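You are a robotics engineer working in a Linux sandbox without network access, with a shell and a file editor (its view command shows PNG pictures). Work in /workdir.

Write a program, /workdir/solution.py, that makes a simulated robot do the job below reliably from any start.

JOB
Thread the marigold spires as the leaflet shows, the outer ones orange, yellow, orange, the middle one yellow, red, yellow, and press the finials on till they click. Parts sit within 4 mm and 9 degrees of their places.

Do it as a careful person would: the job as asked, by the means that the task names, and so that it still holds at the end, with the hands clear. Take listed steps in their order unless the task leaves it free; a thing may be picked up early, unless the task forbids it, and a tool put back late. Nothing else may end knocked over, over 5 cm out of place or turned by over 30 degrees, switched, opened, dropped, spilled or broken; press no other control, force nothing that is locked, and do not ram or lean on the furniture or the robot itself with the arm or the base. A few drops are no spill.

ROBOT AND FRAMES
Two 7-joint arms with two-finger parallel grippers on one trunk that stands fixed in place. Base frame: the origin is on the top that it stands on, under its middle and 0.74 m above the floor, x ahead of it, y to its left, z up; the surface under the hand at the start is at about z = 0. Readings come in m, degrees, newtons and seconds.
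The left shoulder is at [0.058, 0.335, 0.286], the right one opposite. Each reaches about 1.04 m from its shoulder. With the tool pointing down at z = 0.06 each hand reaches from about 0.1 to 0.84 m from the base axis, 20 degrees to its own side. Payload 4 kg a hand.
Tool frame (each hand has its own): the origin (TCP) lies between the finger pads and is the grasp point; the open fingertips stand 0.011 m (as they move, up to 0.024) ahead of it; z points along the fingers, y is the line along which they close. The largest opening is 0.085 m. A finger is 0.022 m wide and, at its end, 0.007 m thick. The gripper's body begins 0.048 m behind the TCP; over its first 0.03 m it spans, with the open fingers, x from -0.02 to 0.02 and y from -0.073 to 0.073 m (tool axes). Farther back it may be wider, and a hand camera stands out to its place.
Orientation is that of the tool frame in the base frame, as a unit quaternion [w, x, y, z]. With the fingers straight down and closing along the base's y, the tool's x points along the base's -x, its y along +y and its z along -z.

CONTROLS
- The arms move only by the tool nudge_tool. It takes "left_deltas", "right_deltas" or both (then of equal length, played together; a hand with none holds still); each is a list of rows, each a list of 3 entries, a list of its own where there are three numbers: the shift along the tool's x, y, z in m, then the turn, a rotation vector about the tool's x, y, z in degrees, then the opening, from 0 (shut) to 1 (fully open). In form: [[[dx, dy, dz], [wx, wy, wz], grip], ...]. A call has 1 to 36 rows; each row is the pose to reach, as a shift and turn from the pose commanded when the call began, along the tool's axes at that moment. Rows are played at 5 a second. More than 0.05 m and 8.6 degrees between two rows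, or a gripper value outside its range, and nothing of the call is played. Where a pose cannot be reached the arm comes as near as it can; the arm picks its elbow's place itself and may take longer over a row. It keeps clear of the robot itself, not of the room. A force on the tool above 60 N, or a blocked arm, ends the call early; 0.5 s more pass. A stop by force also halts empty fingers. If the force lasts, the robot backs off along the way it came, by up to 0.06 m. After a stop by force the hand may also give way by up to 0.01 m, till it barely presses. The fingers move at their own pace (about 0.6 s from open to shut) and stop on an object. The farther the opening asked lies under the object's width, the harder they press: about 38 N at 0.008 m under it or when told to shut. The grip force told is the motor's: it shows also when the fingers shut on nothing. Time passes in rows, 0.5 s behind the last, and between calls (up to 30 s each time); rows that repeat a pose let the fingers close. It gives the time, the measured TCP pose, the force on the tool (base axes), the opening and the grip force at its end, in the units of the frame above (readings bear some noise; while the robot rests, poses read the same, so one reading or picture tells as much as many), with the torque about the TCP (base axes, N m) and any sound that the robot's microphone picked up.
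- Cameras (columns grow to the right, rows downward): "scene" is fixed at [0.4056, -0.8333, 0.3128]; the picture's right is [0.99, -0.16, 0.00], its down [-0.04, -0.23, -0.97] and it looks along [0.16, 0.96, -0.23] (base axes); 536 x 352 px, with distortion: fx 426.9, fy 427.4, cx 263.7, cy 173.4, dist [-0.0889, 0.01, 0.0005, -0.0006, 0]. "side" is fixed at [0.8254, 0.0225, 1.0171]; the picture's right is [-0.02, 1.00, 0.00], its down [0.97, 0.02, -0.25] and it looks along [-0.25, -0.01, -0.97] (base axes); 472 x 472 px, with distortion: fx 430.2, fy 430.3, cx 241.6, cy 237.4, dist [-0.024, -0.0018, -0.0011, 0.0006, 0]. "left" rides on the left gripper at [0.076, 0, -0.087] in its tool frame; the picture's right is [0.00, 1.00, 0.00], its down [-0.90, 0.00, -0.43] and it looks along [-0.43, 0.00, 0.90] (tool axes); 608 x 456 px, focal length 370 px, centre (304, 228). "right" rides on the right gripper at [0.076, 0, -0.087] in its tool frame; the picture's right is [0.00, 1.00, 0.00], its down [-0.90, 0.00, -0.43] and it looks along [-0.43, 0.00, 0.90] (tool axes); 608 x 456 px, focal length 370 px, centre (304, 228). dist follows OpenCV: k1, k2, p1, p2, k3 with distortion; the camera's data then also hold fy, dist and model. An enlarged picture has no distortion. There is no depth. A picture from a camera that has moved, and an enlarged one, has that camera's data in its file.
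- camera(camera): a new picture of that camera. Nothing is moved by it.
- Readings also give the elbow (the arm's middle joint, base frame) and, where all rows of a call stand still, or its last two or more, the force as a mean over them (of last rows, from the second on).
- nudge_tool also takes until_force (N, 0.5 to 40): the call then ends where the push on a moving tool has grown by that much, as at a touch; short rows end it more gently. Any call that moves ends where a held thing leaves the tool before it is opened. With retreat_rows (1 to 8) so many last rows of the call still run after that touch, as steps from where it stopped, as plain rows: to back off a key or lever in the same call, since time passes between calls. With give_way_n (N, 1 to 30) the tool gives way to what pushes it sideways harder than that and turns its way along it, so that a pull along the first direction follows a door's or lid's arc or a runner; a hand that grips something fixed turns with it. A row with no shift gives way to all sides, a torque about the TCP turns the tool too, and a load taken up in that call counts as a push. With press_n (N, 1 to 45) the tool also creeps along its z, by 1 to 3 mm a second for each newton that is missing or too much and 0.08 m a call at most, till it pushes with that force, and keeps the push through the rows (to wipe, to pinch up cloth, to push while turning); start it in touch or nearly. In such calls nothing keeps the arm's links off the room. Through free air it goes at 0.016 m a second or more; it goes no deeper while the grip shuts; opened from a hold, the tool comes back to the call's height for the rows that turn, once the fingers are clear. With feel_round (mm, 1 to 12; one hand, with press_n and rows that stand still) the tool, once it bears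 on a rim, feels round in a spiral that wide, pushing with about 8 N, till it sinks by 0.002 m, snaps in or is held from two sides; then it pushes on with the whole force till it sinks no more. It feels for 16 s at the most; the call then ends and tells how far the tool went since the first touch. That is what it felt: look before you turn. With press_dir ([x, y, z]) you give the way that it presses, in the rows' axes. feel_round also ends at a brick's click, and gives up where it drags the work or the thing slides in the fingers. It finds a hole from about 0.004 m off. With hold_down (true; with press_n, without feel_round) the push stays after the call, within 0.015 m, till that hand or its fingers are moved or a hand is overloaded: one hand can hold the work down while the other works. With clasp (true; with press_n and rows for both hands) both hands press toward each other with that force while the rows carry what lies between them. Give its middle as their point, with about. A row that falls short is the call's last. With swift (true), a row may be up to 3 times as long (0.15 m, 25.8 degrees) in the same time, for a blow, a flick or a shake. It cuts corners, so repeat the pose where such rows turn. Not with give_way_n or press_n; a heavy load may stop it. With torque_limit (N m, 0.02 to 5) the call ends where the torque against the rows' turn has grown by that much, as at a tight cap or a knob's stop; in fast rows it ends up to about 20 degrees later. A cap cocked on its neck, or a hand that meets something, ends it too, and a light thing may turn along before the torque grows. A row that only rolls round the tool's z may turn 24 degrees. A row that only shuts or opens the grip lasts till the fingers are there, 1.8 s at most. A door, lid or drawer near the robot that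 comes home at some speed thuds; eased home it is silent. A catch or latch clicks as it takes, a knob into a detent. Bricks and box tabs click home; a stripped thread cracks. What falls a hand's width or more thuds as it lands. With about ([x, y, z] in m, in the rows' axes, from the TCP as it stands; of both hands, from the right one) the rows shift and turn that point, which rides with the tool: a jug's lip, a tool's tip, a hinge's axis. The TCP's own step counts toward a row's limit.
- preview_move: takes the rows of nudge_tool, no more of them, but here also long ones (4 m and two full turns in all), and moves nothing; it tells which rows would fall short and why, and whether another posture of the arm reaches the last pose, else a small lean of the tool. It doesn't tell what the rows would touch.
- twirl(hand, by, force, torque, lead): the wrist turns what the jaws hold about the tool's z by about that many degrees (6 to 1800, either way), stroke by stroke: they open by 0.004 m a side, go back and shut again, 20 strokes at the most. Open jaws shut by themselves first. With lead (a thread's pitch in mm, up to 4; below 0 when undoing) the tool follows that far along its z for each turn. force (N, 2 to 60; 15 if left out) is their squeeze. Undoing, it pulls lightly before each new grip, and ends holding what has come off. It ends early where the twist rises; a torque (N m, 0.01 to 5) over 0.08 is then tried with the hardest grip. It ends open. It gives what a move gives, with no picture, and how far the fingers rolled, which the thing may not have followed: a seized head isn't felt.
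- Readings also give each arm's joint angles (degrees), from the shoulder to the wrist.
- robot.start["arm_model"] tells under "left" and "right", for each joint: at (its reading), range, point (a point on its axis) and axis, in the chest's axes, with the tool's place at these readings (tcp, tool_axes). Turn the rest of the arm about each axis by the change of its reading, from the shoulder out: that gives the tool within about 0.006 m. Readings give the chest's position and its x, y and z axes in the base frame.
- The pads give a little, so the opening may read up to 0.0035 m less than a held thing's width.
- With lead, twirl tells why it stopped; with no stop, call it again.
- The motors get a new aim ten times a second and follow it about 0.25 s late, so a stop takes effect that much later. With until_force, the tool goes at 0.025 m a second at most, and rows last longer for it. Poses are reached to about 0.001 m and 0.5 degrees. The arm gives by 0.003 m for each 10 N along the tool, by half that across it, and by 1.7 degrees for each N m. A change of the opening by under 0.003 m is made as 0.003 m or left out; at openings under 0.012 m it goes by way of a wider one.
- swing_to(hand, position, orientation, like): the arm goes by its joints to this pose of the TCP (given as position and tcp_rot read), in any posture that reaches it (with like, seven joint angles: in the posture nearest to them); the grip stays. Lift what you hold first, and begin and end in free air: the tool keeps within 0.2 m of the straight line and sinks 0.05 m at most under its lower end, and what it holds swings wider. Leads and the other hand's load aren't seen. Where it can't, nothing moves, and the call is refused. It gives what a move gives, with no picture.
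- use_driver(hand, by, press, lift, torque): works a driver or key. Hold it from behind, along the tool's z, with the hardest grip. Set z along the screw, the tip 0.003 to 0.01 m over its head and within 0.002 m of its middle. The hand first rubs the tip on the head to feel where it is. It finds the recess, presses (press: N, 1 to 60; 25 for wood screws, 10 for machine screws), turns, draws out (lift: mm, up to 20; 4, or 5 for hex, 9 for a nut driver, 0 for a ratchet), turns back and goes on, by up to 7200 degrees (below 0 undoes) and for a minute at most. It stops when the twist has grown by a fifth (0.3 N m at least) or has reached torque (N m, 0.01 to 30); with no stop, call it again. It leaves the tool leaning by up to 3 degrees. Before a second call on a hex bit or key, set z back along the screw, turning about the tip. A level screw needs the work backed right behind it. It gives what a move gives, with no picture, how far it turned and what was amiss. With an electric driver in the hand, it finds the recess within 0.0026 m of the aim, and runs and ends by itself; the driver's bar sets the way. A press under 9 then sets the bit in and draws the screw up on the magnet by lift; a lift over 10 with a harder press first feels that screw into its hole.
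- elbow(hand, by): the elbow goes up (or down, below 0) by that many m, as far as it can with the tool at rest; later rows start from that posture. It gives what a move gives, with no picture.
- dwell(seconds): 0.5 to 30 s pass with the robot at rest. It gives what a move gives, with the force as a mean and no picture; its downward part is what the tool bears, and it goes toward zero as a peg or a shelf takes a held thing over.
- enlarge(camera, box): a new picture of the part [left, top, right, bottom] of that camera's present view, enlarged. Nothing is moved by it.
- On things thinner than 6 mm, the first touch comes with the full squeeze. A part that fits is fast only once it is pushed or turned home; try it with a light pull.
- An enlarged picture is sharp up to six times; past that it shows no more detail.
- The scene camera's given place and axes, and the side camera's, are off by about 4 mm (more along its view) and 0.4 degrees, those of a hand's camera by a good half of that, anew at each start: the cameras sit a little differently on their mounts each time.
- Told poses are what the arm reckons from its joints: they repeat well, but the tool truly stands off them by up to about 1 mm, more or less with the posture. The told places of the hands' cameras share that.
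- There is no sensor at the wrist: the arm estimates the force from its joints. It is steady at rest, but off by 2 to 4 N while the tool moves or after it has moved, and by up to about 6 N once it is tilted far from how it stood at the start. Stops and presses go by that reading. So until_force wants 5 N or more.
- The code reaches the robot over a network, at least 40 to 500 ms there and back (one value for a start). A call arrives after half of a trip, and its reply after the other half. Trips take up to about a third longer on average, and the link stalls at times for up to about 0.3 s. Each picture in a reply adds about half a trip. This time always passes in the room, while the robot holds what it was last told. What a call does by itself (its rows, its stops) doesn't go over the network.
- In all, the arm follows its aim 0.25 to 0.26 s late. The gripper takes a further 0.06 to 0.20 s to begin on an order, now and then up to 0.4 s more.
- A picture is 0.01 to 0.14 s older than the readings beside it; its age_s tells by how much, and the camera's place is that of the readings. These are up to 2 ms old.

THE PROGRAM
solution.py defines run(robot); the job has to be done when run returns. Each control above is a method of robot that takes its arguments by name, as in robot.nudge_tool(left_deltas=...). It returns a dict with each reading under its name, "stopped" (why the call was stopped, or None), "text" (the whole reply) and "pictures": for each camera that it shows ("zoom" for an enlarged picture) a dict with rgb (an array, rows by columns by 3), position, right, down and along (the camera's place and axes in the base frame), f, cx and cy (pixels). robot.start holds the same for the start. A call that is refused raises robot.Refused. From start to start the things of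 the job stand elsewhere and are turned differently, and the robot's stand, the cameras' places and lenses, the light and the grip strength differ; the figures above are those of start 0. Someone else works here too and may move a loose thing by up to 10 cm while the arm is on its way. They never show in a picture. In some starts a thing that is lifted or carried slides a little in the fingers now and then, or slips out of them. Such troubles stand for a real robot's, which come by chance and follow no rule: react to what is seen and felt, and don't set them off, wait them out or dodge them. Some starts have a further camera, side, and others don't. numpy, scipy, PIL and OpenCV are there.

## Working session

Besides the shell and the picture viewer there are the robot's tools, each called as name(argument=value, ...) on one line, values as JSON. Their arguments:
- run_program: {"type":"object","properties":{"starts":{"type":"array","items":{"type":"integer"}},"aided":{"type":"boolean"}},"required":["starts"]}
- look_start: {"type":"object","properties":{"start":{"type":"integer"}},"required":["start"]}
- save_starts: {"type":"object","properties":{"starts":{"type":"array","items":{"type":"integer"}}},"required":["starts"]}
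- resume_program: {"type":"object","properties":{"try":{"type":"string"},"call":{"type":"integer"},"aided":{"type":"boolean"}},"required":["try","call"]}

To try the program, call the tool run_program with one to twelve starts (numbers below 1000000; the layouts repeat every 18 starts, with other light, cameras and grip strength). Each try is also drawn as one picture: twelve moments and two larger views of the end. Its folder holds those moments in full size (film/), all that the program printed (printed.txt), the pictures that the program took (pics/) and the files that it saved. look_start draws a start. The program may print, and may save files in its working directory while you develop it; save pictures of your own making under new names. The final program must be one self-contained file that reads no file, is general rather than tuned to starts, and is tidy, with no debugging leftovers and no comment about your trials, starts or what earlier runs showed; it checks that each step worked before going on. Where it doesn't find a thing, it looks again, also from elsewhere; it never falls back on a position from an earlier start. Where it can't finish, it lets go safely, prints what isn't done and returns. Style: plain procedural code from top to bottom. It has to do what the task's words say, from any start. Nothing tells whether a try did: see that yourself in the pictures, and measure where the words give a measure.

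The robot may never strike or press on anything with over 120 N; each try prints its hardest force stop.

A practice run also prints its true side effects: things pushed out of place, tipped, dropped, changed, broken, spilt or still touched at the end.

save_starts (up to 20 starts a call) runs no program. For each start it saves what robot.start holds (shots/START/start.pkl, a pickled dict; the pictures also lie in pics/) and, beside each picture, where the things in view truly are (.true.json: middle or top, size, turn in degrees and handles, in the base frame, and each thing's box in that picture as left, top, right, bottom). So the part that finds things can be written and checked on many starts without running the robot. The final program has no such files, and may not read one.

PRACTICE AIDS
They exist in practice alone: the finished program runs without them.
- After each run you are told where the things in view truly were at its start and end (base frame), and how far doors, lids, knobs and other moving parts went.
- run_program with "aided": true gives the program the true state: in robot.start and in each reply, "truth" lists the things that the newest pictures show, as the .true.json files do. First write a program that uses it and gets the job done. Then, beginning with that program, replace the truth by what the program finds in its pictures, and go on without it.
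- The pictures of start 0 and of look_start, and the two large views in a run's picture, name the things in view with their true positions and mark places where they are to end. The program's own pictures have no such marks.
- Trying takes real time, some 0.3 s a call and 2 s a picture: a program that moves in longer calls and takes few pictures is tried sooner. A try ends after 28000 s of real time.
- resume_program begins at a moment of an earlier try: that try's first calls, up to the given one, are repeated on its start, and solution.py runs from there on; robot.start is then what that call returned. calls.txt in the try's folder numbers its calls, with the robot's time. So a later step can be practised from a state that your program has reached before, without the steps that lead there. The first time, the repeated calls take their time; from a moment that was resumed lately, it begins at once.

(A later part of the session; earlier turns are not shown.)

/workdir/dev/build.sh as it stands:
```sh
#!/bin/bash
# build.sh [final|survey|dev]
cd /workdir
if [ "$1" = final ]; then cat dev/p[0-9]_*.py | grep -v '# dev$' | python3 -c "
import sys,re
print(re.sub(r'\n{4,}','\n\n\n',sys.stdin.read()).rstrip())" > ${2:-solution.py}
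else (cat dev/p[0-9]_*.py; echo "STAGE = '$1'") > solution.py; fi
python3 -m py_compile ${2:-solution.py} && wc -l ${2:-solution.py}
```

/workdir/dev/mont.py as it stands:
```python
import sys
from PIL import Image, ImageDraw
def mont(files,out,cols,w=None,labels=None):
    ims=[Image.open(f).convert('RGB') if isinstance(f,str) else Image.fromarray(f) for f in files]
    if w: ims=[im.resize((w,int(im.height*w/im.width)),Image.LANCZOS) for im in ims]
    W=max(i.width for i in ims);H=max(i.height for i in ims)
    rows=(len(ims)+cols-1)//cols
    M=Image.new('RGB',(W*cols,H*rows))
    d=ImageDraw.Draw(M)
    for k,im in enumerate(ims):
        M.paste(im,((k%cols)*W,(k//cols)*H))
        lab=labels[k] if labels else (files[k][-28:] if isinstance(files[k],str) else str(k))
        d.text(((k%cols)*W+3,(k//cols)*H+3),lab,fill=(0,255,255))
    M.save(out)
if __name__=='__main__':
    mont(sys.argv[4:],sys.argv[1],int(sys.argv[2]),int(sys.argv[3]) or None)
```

```bash
cd /workdir; cat dev/p6_job.py; cat dev/lib.py dev/data.py dev/truth.py dev/t3.py
```

```text
# ---------------------------------------------------------------- the job

def still_holding(job):
    """Whether the fingers are still held apart by the part; forgets it if not."""
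    if job.held is not None:
        spare = job.reading[job.hand + "_opening"] - job.grip[job.hand] * FULL_OPENING
        if spare < 0.002 or job.reading[job.hand + "_finger_force"] < 4:
            log("LOST")  # dev
            job.held = None
    return job.held is not None


def let_go(job):
    if job.held is not None:
        opening, job.held = SHAPES[job.held["kind"]]["open"], None
        set_fingers(job, job.hand, opening)


def approach(job, part, rod):
    """Brings open fingers to just short of the part. Gives the grasp, or None."""
    shape = SHAPES[part["kind"]]
    for _ in range(3):
        options, grasp = grasps(job, part, rod), None
        for option in options[:16:2]:
            if not get_ready(job, option["hand"]):
                return None
            job.grip[job.hand] = shape["open"]
            arrived = travel(job, job.hand, backed_off(option["pose"]),
                             then=[option["pose"], shifted(option["pose"], 0.04 * UP)])
            if arrived is not None:
                grasp = option if arrived else None
                break
        before = dict(part)
        if grasp is None or not measure_lying(job, job.hand, part, True):
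            return None
        log("grasp", grasp["hand"], "slant", grasp["slant"], "direct", grasp["direct"], "cost", grasp["cost"], "z", grasp["pose"][1][:, 2], "x", grasp["pose"][1][:, 0])  # dev
        poses, bites = grasp_poses(job, part, (align(before["axis"], part["axis"]) @ grasp["pose"][1])[None])
        enough = bites[0] > shape["least_bite"] - (0.0011 if grasp["direct"] else 1)
        roomy = np.isfinite(awkwardness(job, job.hand, poses, shape["open"], part)[0])
        if enough and roomy and angle(before["axis"], part["axis"]) < 10:
            return dict(grasp, pose=poses[0])
    return None


def grip(job, part, pose):
    """Goes down round the part, shuts the fingers on it and lifts it."""
    hand = job.hand
    if not go(job, hand, backed_off(pose, 0.035)):
        return False
    feel_to(job, hand, pose)
    seen = measure(job, hand, part, True)
    if np.linalg.norm(job.aim[hand][0] - pose[0]) > 0.003 or seen is None \
            or np.linalg.norm(middle(seen) - middle(part)) > 0.006:
        go(job, hand, backed_off(pose))
        return False
    job.held = in_tool(part, measured_pose(job, hand))
    job.parts = [other for other in job.parts if other is not part]
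    set_fingers(job, hand, SHAPES[part["kind"]]["shut"])
    if still_holding(job):
        go(job, hand, shifted(job.aim[hand], 0.04 * UP))
    if still_holding(job):
        return True
    set_fingers(job, hand, SHAPES[part["kind"]]["open"])
    go(job, hand, backed_off(job.aim[hand]))
    return False


def lay_down(job, rod):
    """Lays the held part on a free spot of a mat, turned so that it is easy to take for the rod."""
    hand, shape = job.hand, SHAPES[job.held["kind"]]
    spots = [mat["centre"] + mat["axes"] @ [x, y, MAT[2] / 2] for mat in job.mats
             for x in (0, -0.07, 0.07) for y in (0, -0.07, 0.07)]
    spots.sort(key=lambda spot: np.linalg.norm(spot - [0.42, 0, 0]))
    spots = [spot for spot in spots if all(np.linalg.norm(middle(part) - spot) > 0.062 for part in job.parts)]
    options = []
    for spot, yaw, tilt in itertools.product(spots[:4], range(0, 360, 30), (0, 87)):
        axis = heading(yaw, tilt)
        foot = spot + (0.001 * UP if tilt == 0 else shape["radius"] * UP - axis * shape["height"] / 2)
        start = turn(UP, yaw - azimuth(pointing_down(0) @ job.held["axis"]) * (tilt > 0)) @ pointing_down(0)
        pose = holding_at(job.held, start, foot, axis)
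        poses = [shifted(pose, 0.04 * UP), pose, backed_off(pose)]
        cost = awkwardness(job, hand, poses, shape["open"]).max()
        lowest = (pose[0] + finger_corners(shape["open"]) @ pose[1].T)[:, 2].min()
        if np.isfinite(cost) and pose[1][2, 2] < -0.55 and lowest > MAT[2] - 0.001:
            part = dict(kind=job.held["kind"], foot=foot, axis=axis, score=2.0)
            options.append((cost + min([grasp["cost"] for grasp in grasps(job, part, rod)[:1]], default=99), poses, part))
    options.sort(key=lambda option: option[0])
    log("lay down", [(round(float(o[0]), 1), o[2]["foot"].round(3).tolist(), o[2]["axis"].round(2).tolist()) for o in options[:3]])  # dev
    poses = travel_to_any(job, hand, [option[1] for option in options])
    if poses is None or not still_holding(job):
        return False
    feel_to(job, hand, poses[1])
    part = in_base(job.held, job.aim[hand])
    let_go(job)
    go(job, hand, backed_off(job.aim[hand]))
    job.parts.append(dict(kind=part["kind"], foot=middle(part) * [1, 1, 0] + MAT[2] * UP, axis=UP, score=2.0))
    return True


def line_up(job, rod):
    """Measures the held part and the rod and brings the bore just over the tip. Gives the pose to let go in."""
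    hand = job.hand
    options = sorted(placings(job, hand, job.held, rod),
                     key=lambda option: option[0] + turn_between(job.aim[hand][1], option[1]) / 150
                     + 5 * sum(turn_between(failed, option[1]) < 25 for failed in rod["failed"]))
    poses = travel_to_any(job, hand, [rod_poses(job.held, rod, rotation) for _, rotation in options], rod)
    if not (still_holding(job) and poses and measure_held(job, hand)):
        return None
    rotation, poses = poses[0][1], rod_poses(job.held, rod, poses[0][1])
    if turn_between(rotation, poses[0][1]) > 12:
        return None
    rod["failed"].append(rotation)
    sightings = [sight_rod(job, hand, rod)]
    sightings.append(go(job, hand, poses[1]) and sight_rod(job, hand, rod))
    if not any(sightings):
        survey(job)
    if not all(sightings) or not locate_rod(job, rod, sightings):
        return None
    for _ in range(4):
        over, last = rod_poses(job.held, rod, rotation)[2:]
        if np.linalg.norm(over[0] - job.aim[hand][0]) < 0.0012 and turn_between(over[1], job.aim[hand][1]) < 1.2:
            return last if move(job, {hand: [over]}) else None
        level = shifted(over, (job.aim[hand][0] - over[0])[2].clip(0) * UP)
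        move(job, {hand: sweep(job.aim[hand], level, step=0.03) + sweep(level, over, step=0.015) + [over]})
        if not (still_holding(job) and measure_held(job, hand)):
            return None
    return None


def lower(job, rod, last):
    """Lowers the held part over the rod; False, and back above it, if the tip has missed the bore."""
    hand, start = job.hand, job.aim[job.hand]
    for _ in range(3):
        if feel_to(job, hand, last) or not still_holding(job):
            break
        if in_base(job.held, job.aim[hand])["foot"][2] > rod["tip"][2] - 0.0035:
            go(job, hand, shifted(start, 0.01 * UP))
            return False
        if job.held["kind"] == "finial":
            break
    return True


def clicked(job):
    return "snap" in job.heard or "click" in job.heard


def press(job, most_force):
    """Presses down in short steps till there is a click, that force is reached or the hand sinks too far."""
    hand = job.hand
    height, force = measured_pose(job, hand)[0][2], job.reading[hand + "_ft_force"][2]
    for _ in range(20):
        if (clicked(job) or job.reading[hand + "_ft_force"][2] - force > most_force
                or measured_pose(job, hand)[0][2] < height - 0.008):
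            break
        move(job, {hand: [shifted(job.aim[hand], -0.002 * UP)] * 2})
    go(job, hand, (np.append(job.aim[hand][0][:2], measured_pose(job, hand)[0][2] + 0.001), job.aim[hand][1]))


def press_with_palm(job, rod):
    """Presses a finial that sits on its rod home with the palm of the open hand."""
    hand = job.hand
    job.grip[hand] = 1.0
    options = [[(rod["tip"] + rise * UP, rotation) for rise in (0.07, -0.025)]
               for rotation in pointing_down(np.arange(0, 360, 10))]
    costs = [awkwardness(job, hand, poses, 1.0, rod).max() for poses in options]
    poses = travel_to_any(job, hand, [options[i] for i in np.argsort(costs) if np.isfinite(costs[i])])
    if poses:
        if not feel_to(job, hand, poses[1]):
            press(job, 50)
        go(job, hand, poses[0])


def put_on(job, rod):
    """Puts the held part on the rod and checks it there. If that fails, the part may still be held."""
    hand, kind = job.hand, job.held["kind"]
    rod["failed"] = []
    for _ in range(6):
        last = line_up(job, rod)
        if not still_holding(job):
            return False
        job.heard, over = "", job.aim[hand]
        if last is not None and lower(job, rod, last):
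            break
    else:
        return False
    seated = dict(kind=kind, foot=rod["tip"] * [1, 1, 0] + stack_top(rod) * UP, axis=UP)
    if kind == "finial":
        press(job, 28)
    job.held = None
    set_fingers(job, hand, SHAPES[kind]["open"])
    if kind != "finial":
        go(job, hand, shifted(over, 0.02 * UP))
        return shows_colour(close_up(job, hand, middle(seated), 0.1), seated)
    go(job, hand, backed_off(job.aim[hand]))
    seen = measure(job, hand, seated, True)
    if seen is None or np.linalg.norm(middle(seen) - middle(seated)) > 0.012:
        return False
    for _ in range(2):
        if not clicked(job):
            press_with_palm(job, rod)
    rod["clicked"] = clicked(job)
    return True


def troubles_near(job, part):
    return [failed for place, failed in job.troubles if np.linalg.norm((place - middle(part))[:2]) < 0.02]


def thread(job, kind, rod):
    """Gets one part of that kind onto the rod, looking again whenever something isn't as expected."""
    for _ in range(10):
        parts = [part for part in job.parts if part["kind"] == kind]
        if not parts:
            survey(job)
            continue
        part = max(parts, key=lambda part: part["score"] - len(troubles_near(job, part)))
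        log("=== ", kind, "rod", job.rods.index(rod) if False else rod["tip"], "from", part["foot"])  # dev
        part["failed"] = [rotation for rotation in troubles_near(job, part) if rotation is not None]
        grasp = inspect(job, part) and approach(job, part, rod)
        if not (grasp and grip(job, part, grasp["pose"])):
            job.troubles.append((middle(part), grasp["pose"][1] if grasp else None))
        elif grasp["direct"] and put_on(job, rod):
            rod["parts"].append(kind)
            return
        elif any(still_holding(job) and lay_down(job, rod) for _ in range(2)):
            continue
        if still_holding(job):
            raise Stuck(f"no place to lay down a part ({kind})")
        survey(job)
    raise Stuck(f"no part ({kind}) could be got onto its rod")


def run(robot):
    job = SimpleNamespace(
        robot=robot, reading=robot.start, heard="", hand=None, held=None, grip=dict.fromkeys(HANDS, 1.0),
        gains={}, camera_error={}, surveys=0, troubles=[], plinth=None, leaflet=None, mats=[], parts=[],
        rods=[dict(tip=None, parts=[], clicked=False) for _ in range(3)])
    job.aim = {hand: measured_pose(job, hand) for hand in HANDS}
    job.lenses = {hand: lens_in_tool(job, hand) for hand in HANDS}
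    try:
        for hand in HANDS:
            swing_to_rest(job, hand)
        while job.leaflet is None:
            if job.surveys == 3:
                raise Stuck("the plinth or the leaflet was not found")
            survey(job)
        if STAGE == "survey": return  # dev
        for layer in LAYERS:
            for kind, rod in zip(layer, job.rods):
                thread(job, kind, rod)
    except (Stuck, robot.Refused) as reason:
        print("Stopped:", reason)
    if job.hand is not None:
        if still_holding(job) and not lay_down(job, job.rods[1]):
            feel_to(job, job.hand, shifted(job.aim[job.hand], (0.03 - job.aim[job.hand][0][2]) * UP))
            let_go(job)
        rest(job, job.hand)
    for number, rod in enumerate(job.rods):
        missing = [layer[number] for layer in LAYERS[len(rod["parts"]):]]
        if missing or not rod["clicked"]:
            print(f"Not done on rod {number + 1}:", ", ".join(missing) or "no click was heard from the finial")
    print("end t=%.0f surveys %d troubles %d" % (job.reading["time"], job.surveys, len(job.troubles)))  # dev
import glob,sys
sys.path.insert(0,'/workdir/dev')
for _f in sorted(glob.glob('/workdir/dev/p[0-9]_*.py')): exec(compile(open(_f).read(),_f,'exec'))
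from data import load,views,zooms,truth,SS
from mont import mont
np.set_printoptions(precision=4,suppress=True,linewidth=150)
def log(*a): print(*a)
def prep(p,g=(1,1,1)):
    p['image']=(p['rgb']*np.array(g)).astype(np.float32);return p
def L(run,n):
    return prep(load(glob.glob(f'/workdir/runs/{run}_*/pics/{n:03d}_*.png')[0]))
def draw(pic,shape,f,im=None):
    im=pic['rgb'].copy() if im is None else im
    if f is not None:
        for u in edge_pixels(pic,shape['outline'],f['foot'],f['axis'])[1]: cv2.circle(im,tuple(np.round(u*16).astype(int)),16,(0,255,255),-1,cv2.LINE_AA,4)
    return im
import json,glob,numpy as np,cv2,sys
sys.path.insert(0,'/workdir/dev')
from truth import truth
def load(f):
    c=json.load(open(f.replace('.png','.json')))
    c={k:(np.array(v) if isinstance(v,list) else v) for k,v in c.items()}
    c['rgb']=cv2.imread(f)[:,:,::-1].copy();c['file']=f
    return c
def views(s,h='*',run='007'):
    return [load(f) for f in sorted(glob.glob(f'/workdir/runs/{run}_start{s}/pics/*_{h}.png')) if '/000_' not in f and 'zoom' not in f]
def zooms(s,run='007'):
    return [load(f) for f in sorted(glob.glob(f'/workdir/runs/{run}_start{s}/pics/*_zoom.png'))]
def proj(c,P):
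    d=np.array(P)-c['position'];z=d@c['along']
    return np.array([c['cx']+c['f']*(d@c['right'])/z,c['cy']+c['f']*(d@c['down'])/z])
SS=[1,2,3,8,11,14,15,17]
import json,glob,pickle,sys
import numpy as np
def truth(s):
    T={}
    for f in glob.glob(f'shots/{s}/pics/*.true.json'):
        for t in json.load(open(f))['things']:
            T[(t['name'],tuple(t['centre']))]=t
    return [T[k] for k in sorted(T)]
if __name__=='__main__':
  for s in range(18):
    d=pickle.load(open(f'shots/{s}/start.pkl','rb'))
    print('---',s,list(d['pictures']),d['left_position'],d['left_tcp_rot'],d['right_position'],d['right_tcp_rot'],d['chest position'], d['arm_model']['left']['point'][1], d['arm_model']['right']['point'][1])
    T=truth(s)
    for n in ('teak','leaf','brass','marigold'):
        print('  ',n,' '.join('%s(%.3f,%.3f,%.3f|%d,%d)'%(t['name'][0],*t['centre'],t['yaw'],t['tilt']) if n!='marigold' else '%s(%.2f,%.2f%s)'%(t['name'][0],*t['centre'][:2],'' if t['tilt']==0 and t['centre'][2]==.024 else '|%.3f %d'%(t['centre'][2],t['tilt'])) for t in T if n in t['name']))
from lib import *
import time,os
os.chdir('/workdir')
ims=[]
def check(s,P):
    t=time.time();pl=spot_plinth(P);M=spot_mats(P);lf=spot_leaflet(P);t1=time.time()
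    parts=spot_parts(P,lf or box(np.array([0,0,-5.]),np.eye(3),[.1]*3));t2=time.time()
    T=truth(s%18);msg=[]
    for th in T:
        if 'teak' in th['name']: tp=th;continue
        k='leaf' if 'leaf' in th['name'] else 'finial' if 'finial' in th['name'] else [c for c in('orange','yellow','red') if c in th['name']][0]
        d=[(np.linalg.norm(p['foot'][:2]-th['centre'][:2]),i) for i,p in enumerate(parts) if p['kind']==k]
        if d and min(d)[0]<.02: parts[min(d)[1]]['ok']=min(d)[0]
        else: msg.append('MISS %s %s'%(k,th['centre']))
    print(s,'%.1fs %.1fs'%(t1-t,t2-t1),tp['centre'][:2],tp['yaw'],'maxerr %.3f minscore %.2f'%(max(p.get('ok',0) for p in parts),min(p['score'] for p in parts if 'ok' in p)),msg,['%s %s %.2f'%(p['kind'],p['foot'][:2].round(2),p['score']) for p in parts if 'ok' not in p])
    X=map_cells(0.008);acc=0;n=0
    for p in P:
        U=project(p,X);w=sample(np.ones((280,608),np.float32),U);acc=acc+sample(p['image'],U)*w[...,None];n=n+w
    im=(acc/np.maximum(n,1)[...,None]).clip(0,255).astype(np.uint8)
    px=lambda Q:((Q-X[0,0])[:,:2]/CELL*16).astype(np.int32)
    for b in [pl]+M:
        if b: cv2.polylines(im,[px(b['centre']+(np.array([[1,1,1],[1,-1,1],[-1,-1,1],[-1,1,1]])*b['half'])@b['axes'].T)],True,(0,255,255),1,cv2.LINE_AA,4)
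    if lf: cv2.polylines(im,[px(lf['centre']+(np.array([[1,-1,1],[1,-1,-1],[-1,-1,-1],[-1,-1,1]])*lf['half'])@lf['axes'].T)],True,(0,0,255),1,cv2.LINE_AA,4)
    ims.append(im[60:-60,80:-60])
if __name__=='__main__':
  for s in SS:
    P=[]
    for h in HANDS:
        V=views(s,h);g=colour_gains(V);P+=[prep(v,g) for v in V]
    check(s,P)
  mont(ims,'/workdir/dev/m1.png',4)
```

```bash
cd /workdir; dev/build.sh survey
```

```text
1250 solution.py
```

run_program(starts=[0,9], aided=true)

```text
start 0: the program ran to its end; ended at 31 s after 25 calls; force stops 0; side effects: none; picture: runs/008_start0/film.png
truly, at the start (base frame, m): teak plinth middle [0.487, 0.048, 0.075], turned 97.0 degrees; leaf ring middle [0.309, -0.185, 0.016], turned 81.0 degrees; leaf ring middle [0.478, -0.229, 0.016], turned -139.0 degrees; leaf ring middle [0.271, -0.092, 0.014], turned -61.0 degrees; orange silk marigold middle [0.725, 0.098, 0.024], turned 128.0 degrees; yellow silk marigold middle [0.851, 0.197, 0.024], turned 168.0 degrees; orange silk marigold middle [0.788, 0.147, 0.024], turned -152.0 degrees; yellow silk marigold middle [0.801, 0.26, 0.024], turned -112.0 degrees; red silk marigold middle [0.752, 0.323, 0.024], turned -72.0 degrees; yellow silk marigold middle [0.626, 0.224, 0.024], turned -32.0 degrees; orange silk marigold middle [0.676, 0.161, 0.024], turned 8.0 degrees; yellow silk marigold middle [0.689, 0.273, 0.024], turned 48.0 degrees; orange silk marigold middle [0.738, 0.21, 0.024], turned 88.0 degrees; brass finial middle [0.314, -0.289, 0.018], turned -161.0 degrees; brass finial middle [0.409, -0.254, 0.018], turned 133.0 degrees; brass finial middle [0.452, -0.156, 0.018], turned -109.0 degrees
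truly, at the end (base frame, m): teak plinth middle [0.487, 0.048, 0.075], turned 97.0 degrees; leaf ring middle [0.309, -0.185, 0.016], turned 81.0 degrees; leaf ring middle [0.478, -0.229, 0.016], turned -139.0 degrees; leaf ring middle [0.271, -0.092, 0.014], turned -61.0 degrees; orange silk marigold middle [0.725, 0.098, 0.024], turned 128.0 degrees; yellow silk marigold middle [0.851, 0.197, 0.024], turned 168.0 degrees; orange silk marigold middle [0.788, 0.147, 0.024], turned -152.0 degrees; yellow silk marigold middle [0.801, 0.26, 0.024], turned -112.0 degrees; red silk marigold middle [0.752, 0.323, 0.024], turned -72.0 degrees; yellow silk marigold middle [0.626, 0.224, 0.024], turned -32.0 degrees; orange silk marigold middle [0.676, 0.161, 0.024], turned 8.0 degrees; yellow silk marigold middle [0.689, 0.273, 0.024], turned 48.0 degrees; orange silk marigold middle [0.738, 0.21, 0.024], turned 88.0 degrees; brass finial middle [0.314, -0.289, 0.018], turned -161.0 degrees; brass finial middle [0.409, -0.254, 0.018], turned 133.0 degrees; brass finial middle [0.452, -0.156, 0.018], turned -109.0 degrees

start 9: the program ran to its end; ended at 37 s after 25 calls; force stops 0; side effects: none; picture: runs/008_start9/film.png
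truly, at the start (base frame, m): teak plinth middle [0.479, 0.074, 0.075], turned -96.0 degrees; leaf ring middle [0.262, -0.212, 0.016], turned 135.0 degrees; leaf ring middle [0.304, -0.141, 0.016], turned 160.0 degrees; leaf ring middle [0.423, -0.122, 0.016], turned -63.0 degrees; orange silk marigold middle [0.741, 0.094, 0.024], turned 130.0 degrees; yellow silk marigold middle [0.864, 0.196, 0.024], turned 170.0 degrees; orange silk marigold middle [0.802, 0.145, 0.024], turned -150.0 degrees; yellow silk marigold middle [0.813, 0.258, 0.024], turned -110.0 degrees; red silk marigold middle [0.779, 0.349, 0.024], turned -36.0 degrees; yellow silk marigold middle [0.639, 0.218, 0.024], turned -30.0 degrees; orange silk marigold middle [0.69, 0.156, 0.024], turned 10.0 degrees; yellow silk marigold middle [0.7, 0.269, 0.024], turned 50.0 degrees; orange silk marigold middle [0.751, 0.207, 0.024], turned 90.0 degrees; brass finial middle [0.196, -0.199, 0.019], turned 102.0 degrees; brass finial middle [0.376, -0.237, 0.019], turned -158.0 degrees; brass finial middle [0.359, -0.175, 0.019], turned -68.0 degrees
truly, at the end (base frame, m): teak plinth middle [0.479, 0.074, 0.075], turned -96.0 degrees; leaf ring middle [0.262, -0.212, 0.016], turned 135.0 degrees; leaf ring middle [0.304, -0.141, 0.016], turned 160.0 degrees; leaf ring middle [0.423, -0.122, 0.016], turned -63.0 degrees; orange silk marigold middle [0.741, 0.094, 0.024], turned 130.0 degrees; yellow silk marigold middle [0.864, 0.196, 0.024], turned 170.0 degrees; orange silk marigold middle [0.802, 0.145, 0.024], turned -150.0 degrees; yellow silk marigold middle [0.813, 0.258, 0.024], turned -110.0 degrees; red silk marigold middle [0.779, 0.349, 0.024], turned -36.0 degrees; yellow silk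 marigold middle [0.639, 0.218, 0.024], turned -30.0 degrees; orange silk marigold middle [0.69, 0.156, 0.024], turned 10.0 degrees; yellow silk marigold middle [0.7, 0.269, 0.024], turned 50.0 degrees; orange silk marigold middle [0.751, 0.207, 0.024], turned 90.0 degrees; brass finial middle [0.196, -0.199, 0.019], turned 102.0 degrees; brass finial middle [0.376, -0.237, 0.019], turned -158.0 degrees; brass finial middle [0.359, -0.175, 0.019], turned -68.0 degrees
```

```bash
cd /workdir; for s in 0 9; do ls runs/008_start$s; cut -c1-330 runs/008_start$s/log.txt; done
```

```text
calls.txt
film
film.png
log.txt
pics
printed.txt
solution.py
move left 3 [0.4851, 0.246, 0.41] err [0.0, 0.5, 0.0] 0.2 F [0.7, -0.6, -2.2] 0.0852 0.0 [-20, 23, -51, 67, 18, 98, 154] ["left joints allow a turn about the tool's z of: [50.0, -350.0]"] t=1
swing left [-0.0003, 0.0004, -0.0001] [-22.1, 7.0, -1.0, 81.9, 0.1, 91.4, 21.3] None
move right 3 [0.4276, -0.1697, 0.41] err [-0.3, -0.2, 0.3] 0.3 F [0.2, 0.1, -0.2] 0.0852 0.0 [-9, 17, -46, 73, 12, 95, 145] ["right joints allow a turn about the tool's z of: [330.0, -60.0]"] t=10
swing right [0.0005, -0.0005, 0.0] [-19.3, 7.0, 2.3, 81.9, -0.4, 91.3, 21.8] None
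move left 7 [0.36, 0.22, 0.39] err [1.0, -0.2, -1.1] 0.5 F [-0.7, -0.7, -1.6] 0.0852 0.1 [-1, -2, -21, 94, 1, 84, -21] ["left joints allow a turn about the tool's z of: [190.0, -150.0]", "right joints allow a turn about the tool's z of: [150.0, -190.0]"] t=19
move right 7 [0.36, -0.22, 0.39] err [0.2, 0.9, -0.5] 0.6 F [0.7, -0.4, 0.2] 0.0852 0.0 [2, -2, -19, 94, 1, 84, -22] ["left joints allow a turn about the tool's z of: [190.0, -150.0]", "right joints allow a turn about the tool's z of: [150.0, -190.0]"] t=19
move left 5 [0.49, 0.13, 0.4] err [1.7, -0.7, -0.4] 0.4 F [0.2, -2.0, -2.2] 0.0852 0.2 [13, 24, -21, 60, 8, 97, -32] ["left joints allow a turn about the tool's z of: [240.0, -150.0]", "right joints allow a turn about the tool's z of: [150.0, -240.0]"] t=21
move right 5 [0.49, -0.13, 0.4] err [1.4, 0.5, -1.2] 0.5 F [-0.9, -0.4, 0.4] 0.0852 0.1 [13, 24, -21, 60, 9, 97, -32] ["left joints allow a turn about the tool's z of: [240.0, -150.0]", "right joints allow a turn about the tool's z of: [150.0, -240.0]"] t=21
move left 6 [0.53, 0.36, 0.4] err [0.6, 0.7, 0.6] 0.5 F [1.3, -1.2, -2.3] 0.0852 0.0 [-12, 23, -15, 61, 6, 96, -1] ["left joints allow a turn about the tool's z of: [210.0, -190.0]", "right joints allow a turn about the tool's z of: [190.0, -210.0]"] t=23
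move right 6 [0.53, -0.36, 0.4] err [0.0, -0.8, -0.2] 0.3 F [0.0, 1.1, 0.8] 0.0852 0.0 [-13, 23, -15, 62, 6, 96, -1] ["left joints allow a turn about the tool's z of: [210.0, -190.0]", "right joints allow a turn about the tool's z of: [190.0, -210.0]"] t=23
move left 7 [0.62, 0.13, 0.39] err [1.8, 0.0, 0.0] 0.7 F [0.0, -0.7, -0.9] 0.0852 0.1 [14, 24, -18, 68, 21, 68, -34] ["left joints allow a turn about the tool's z of: [230.0, -150.0]", "right joints allow a turn about the tool's z of: [150.0, -230.0]"] t=25
move right 7 [0.62, -0.13, 0.39] err [0.6, 0.3, -1.2] 0.4 F [0.5, 0.1, -0.2] 0.0852 0.1 [15, 23, -16, 68, 20, 68, -33] ["left joints allow a turn about the tool's z of: [230.0, -150.0]", "right joints allow a turn about the tool's z of: [150.0, -230.0]"] t=25
move left 5 [0.66, 0.27, 0.37] err [1.2, 0.5, 1.6] 0.4 F [-1.9, -1.7, -1.8] 0.0852 0.2 [-2, 13, -13, 97, 23, 27, -26] ["left joints allow a turn about the tool's z of: [230.0, -220.0]", "right joints allow a turn about the tool's z of: [220.0, -230.0]"] t=27
move right 5 [0.66, -0.27, 0.37] err [-0.2, -0.8, -0.2] 0.3 F [1.5, 1.1, 0.4] 0.0852 0.1 [-2, 13, -13, 97, 23, 27, -27] ["left joints allow a turn about the tool's z of: [230.0, -220.0]", "right joints allow a turn about the tool's z of: [220.0, -230.0]"] t=27
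move left 5 [0.62, 0.42, 0.39] err [0.7, 0.2, 1.3] 0.5 F [0.0, -2.4, -1.6] 0.0852 0.1 [-27, 18, -21, 76, 4, 62, 6] ["left joints allow a turn about the tool's z of: [210.0, -190.0]", "right joints allow a turn about the tool's z of: [190.0, -210.0]"] t=29
move right 5 [0.62, -0.42, 0.39] err [-0.2, -0.7, 0.6] 0.3 F [1.4, 1.5, 1.0] 0.0852 0.1 [-27, 18, -21, 76, 4, 62, 7] ["left joints allow a turn about the tool's z of: [210.0, -190.0]", "right joints allow a turn about the tool's z of: [190.0, -210.0]"] t=29
move left 6 [0.4, 0.46, 0.4] err [-0.1, -0.6, 0.3] 0.4 F [-1.3, -1.9, -2.0] 0.0852 0.2 [-35, 7, -17, 82, 2, 91, 19] ["left joints allow a turn about the tool's z of: [160.0, -190.0]", "right joints allow a turn about the tool's z of: [190.0, -160.0]"] t=31
move right 6 [0.4, -0.46, 0.4] err [-0.5, 0.3, 0.4] 0.4 F [0.5, -0.9, 0.9] 0.0852 0.0 [-35, 7, -17, 82, 2, 91, 19] ["left joints allow a turn about the tool's z of: [160.0, -190.0]", "right joints allow a turn about the tool's z of: [190.0, -160.0]"] t=31
plinth 1.01 [0.4889, 0.0453, 0.0] 96
leaflet 0.75 [0.2894, 0.1629, 0.0] 52
mat 0.92 [0.7357, 0.2079, 0.0] 38
mat 0.79 [0.3522, -0.1975, 0.0] 50
survey [('leaf', [0.475, -0.23], 0.95), ('leaf', [0.307, -0.188], 0.94), ('yellow', [0.627, 0.222], 0.88), ('leaf', [0.275, -0.093], 0.88), ('yellow', [0.852, 0.197], 0.87), ('yellow', [0.802, 0.26], 0.86), ('yellow', [0.687, 0.272], 0.86), ('orange', [0.787, 0.147], 0.86), ('orange', [0.725, 0.095], 0.85), ('orange', [0.675, 0.
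calls.txt
film
film.png
log.txt
pics
printed.txt
solution.py
move left 2 [0.3814, 0.2581, 0.41] err [-0.6, 0.2, 0.2] 0.2 F [-1.2, -0.3, 1.3] 0.085 0.1 [124, -30, 72, 87, 28, 101, 131] ["left joints allow a turn about the tool's z of: [60.0, -340.0]"] t=1
swing left [-0.0003, 0.0004, -0.0002] [-15.9, 6.6, 6.0, 82.4, -0.5, 91.0, 21.8] None
move right 2 [0.4331, -0.1524, 0.41] err [0.2, -0.8, 0.5] 0.2 F [0.8, 1.8, 0.9] 0.085 0.0 [-2, 18, -40, 71, 11, 96, 144] ["right joints allow a turn about the tool's z of: [330.0, -60.0]"] t=10
swing right [0.0001, -0.0005, -0.0006] [-21.1, 6.8, -0.1, 82.2, 0.1, 91.0, 21.1] None
move left 7 [0.36, 0.22, 0.39] err [0.3, -1.2, 1.0] 0.4 F [-0.6, -1.1, 1.4] 0.085 0.1 [5, -2, -15, 94, 1, 84, -21] ["left joints allow a turn about the tool's z of: [190.0, -150.0]", "right joints allow a turn about the tool's z of: [150.0, -190.0]"] t=19
move right 7 [0.36, -0.22, 0.39] err [-0.7, 0.8, 0.6] 0.3 F [0.6, 1.9, -0.1] 0.085 0.2 [0, -2, -20, 94, 1, 84, -20] ["left joints allow a turn about the tool's z of: [190.0, -150.0]", "right joints allow a turn about the tool's z of: [150.0, -190.0]"] t=19
move left 5 [0.49, 0.13, 0.4] err [-0.3, -0.5, 1.3] 0.3 F [-1.2, 0.1, 1.9] 0.085 0.0 [13, 24, -21, 60, 8, 97, -31] ["left joints allow a turn about the tool's z of: [240.0, -150.0]", "right joints allow a turn about the tool's z of: [150.0, -240.0]"] t=22
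move right 5 [0.49, -0.13, 0.4] err [-0.3, 0.8, 0.6] 0.2 F [-1.5, 0.4, -0.3] 0.085 0.0 [12, 24, -23, 60, 9, 97, -32] ["left joints allow a turn about the tool's z of: [240.0, -150.0]", "right joints allow a turn about the tool's z of: [150.0, -240.0]"] t=22
move left 6 [0.53, 0.36, 0.4] err [0.4, -0.1, 0.4] 0.4 F [-1.3, -2.2, 1.4] 0.085 0.1 [-13, 23, -16, 61, 6, 96, -1] ["left joints allow a turn about the tool's z of: [210.0, -190.0]", "right joints allow a turn about the tool's z of: [190.0, -210.0]"] t=24
move right 6 [0.53, -0.36, 0.4] err [0.1, -0.2, 1.3] 0.4 F [-0.9, 0.7, 0.1] 0.085 0.2 [-14, 23, -17, 61, 6, 96, -1] ["left joints allow a turn about the tool's z of: [210.0, -190.0]", "right joints allow a turn about the tool's z of: [190.0, -210.0]"] t=24
move left 7 [0.62, 0.13, 0.39] err [0.1, -1.2, 1.8] 0.5 F [-0.3, -1.8, 1.4] 0.085 0.0 [15, 23, -16, 68, 19, 68, -33] ["left joints allow a turn about the tool's z of: [230.0, -150.0]", "right joints allow a turn about the tool's z of: [150.0, -230.0]"] t=28
move right 7 [0.62, -0.13, 0.39] err [-0.2, 1.2, 1.3] 0.3 F [-1.3, 1.3, 0.6] 0.085 0.1 [14, 23, -17, 68, 20, 68, -33] ["left joints allow a turn about the tool's z of: [230.0, -150.0]", "right joints allow a turn about the tool's z of: [150.0, -230.0]"] t=28
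move left 5 [0.66, 0.27, 0.37] err [-0.3, -0.1, 1.9] 0.0 F [0.3, -0.7, 2.4] 0.085 0.0 [0, 13, -11, 97, 21, 27, -25] ["left joints allow a turn about the tool's z of: [230.0, -220.0]", "right joints allow a turn about the tool's z of: [220.0, -230.0]"] t=30
move right 5 [0.66, -0.27, 0.37] err [-0.5, 0.1, 1.8] 0.2 F [-0.2, -0.2, 1.2] 0.085 0.1 [-2, 13, -13, 97, 22, 27, -25] ["left joints allow a turn about the tool's z of: [230.0, -220.0]", "right joints allow a turn about the tool's z of: [220.0, -230.0]"] t=30
move left 5 [0.62, 0.42, 0.39] err [-0.1, -0.7, 1.4] 0.4 F [1.0, -1.9, 2.4] 0.085 0.0 [-26, 19, -20, 75, 3, 63, 7] ["left joints allow a turn about the tool's z of: [200.0, -200.0]", "right joints allow a turn about the tool's z of: [190.0, -200.0]"] t=33
move right 5 [0.62, -0.42, 0.39] err [0.1, 0.7, 1.0] 0.2 F [-0.3, 2.1, 0.5] 0.085 0.1 [-26, 19, -21, 75, 4, 62, 7] ["left joints allow a turn about the tool's z of: [200.0, -200.0]", "right joints allow a turn about the tool's z of: [190.0, -200.0]"] t=33
move left 6 [0.4, 0.46, 0.4] err [-0.3, -0.3, 0.9] 0.3 F [-0.3, 0.5, 2.0] 0.085 0.1 [-35, 7, -16, 82, 2, 91, 19] ["left joints allow a turn about the tool's z of: [160.0, -190.0]", "right joints allow a turn about the tool's z of: [190.0, -160.0]"] t=36
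move right 6 [0.4, -0.46, 0.4] err [-0.4, 1.0, 1.0] 0.5 F [0.6, 0.8, -1.0] 0.085 0.0 [-35, 7, -16, 82, 2, 91, 19] ["left joints allow a turn about the tool's z of: [160.0, -190.0]", "right joints allow a turn about the tool's z of: [190.0, -160.0]"] t=36
plinth 1.03 [0.4786, 0.0714, 0.0] 84
leaflet 0.69 [0.3891, 0.2483, 0.0] 42
mat 0.89 [0.7488, 0.2071, 0.0] 40
mat 0.86 [0.3513, -0.1918, 0.0] 46
survey [('leaf', [0.422, -0.12], 0.96), ('leaf', [0.302, -0.14], 0.95), ('leaf', [0.26, -0.213], 0.95), ('yellow', [0.637, 0.22], 0.89), ('yellow', [0.862, 0.2], 0.87), ('yellow', [0.812, 0.26], 0.86), ('orange', [0.737, 0.095], 0.86), ('yellow', [0.7, 0.27], 0.86), ('orange', [0.75, 0.21], 0.86), ('orange', [0.8, 0.147], 0.84),
```

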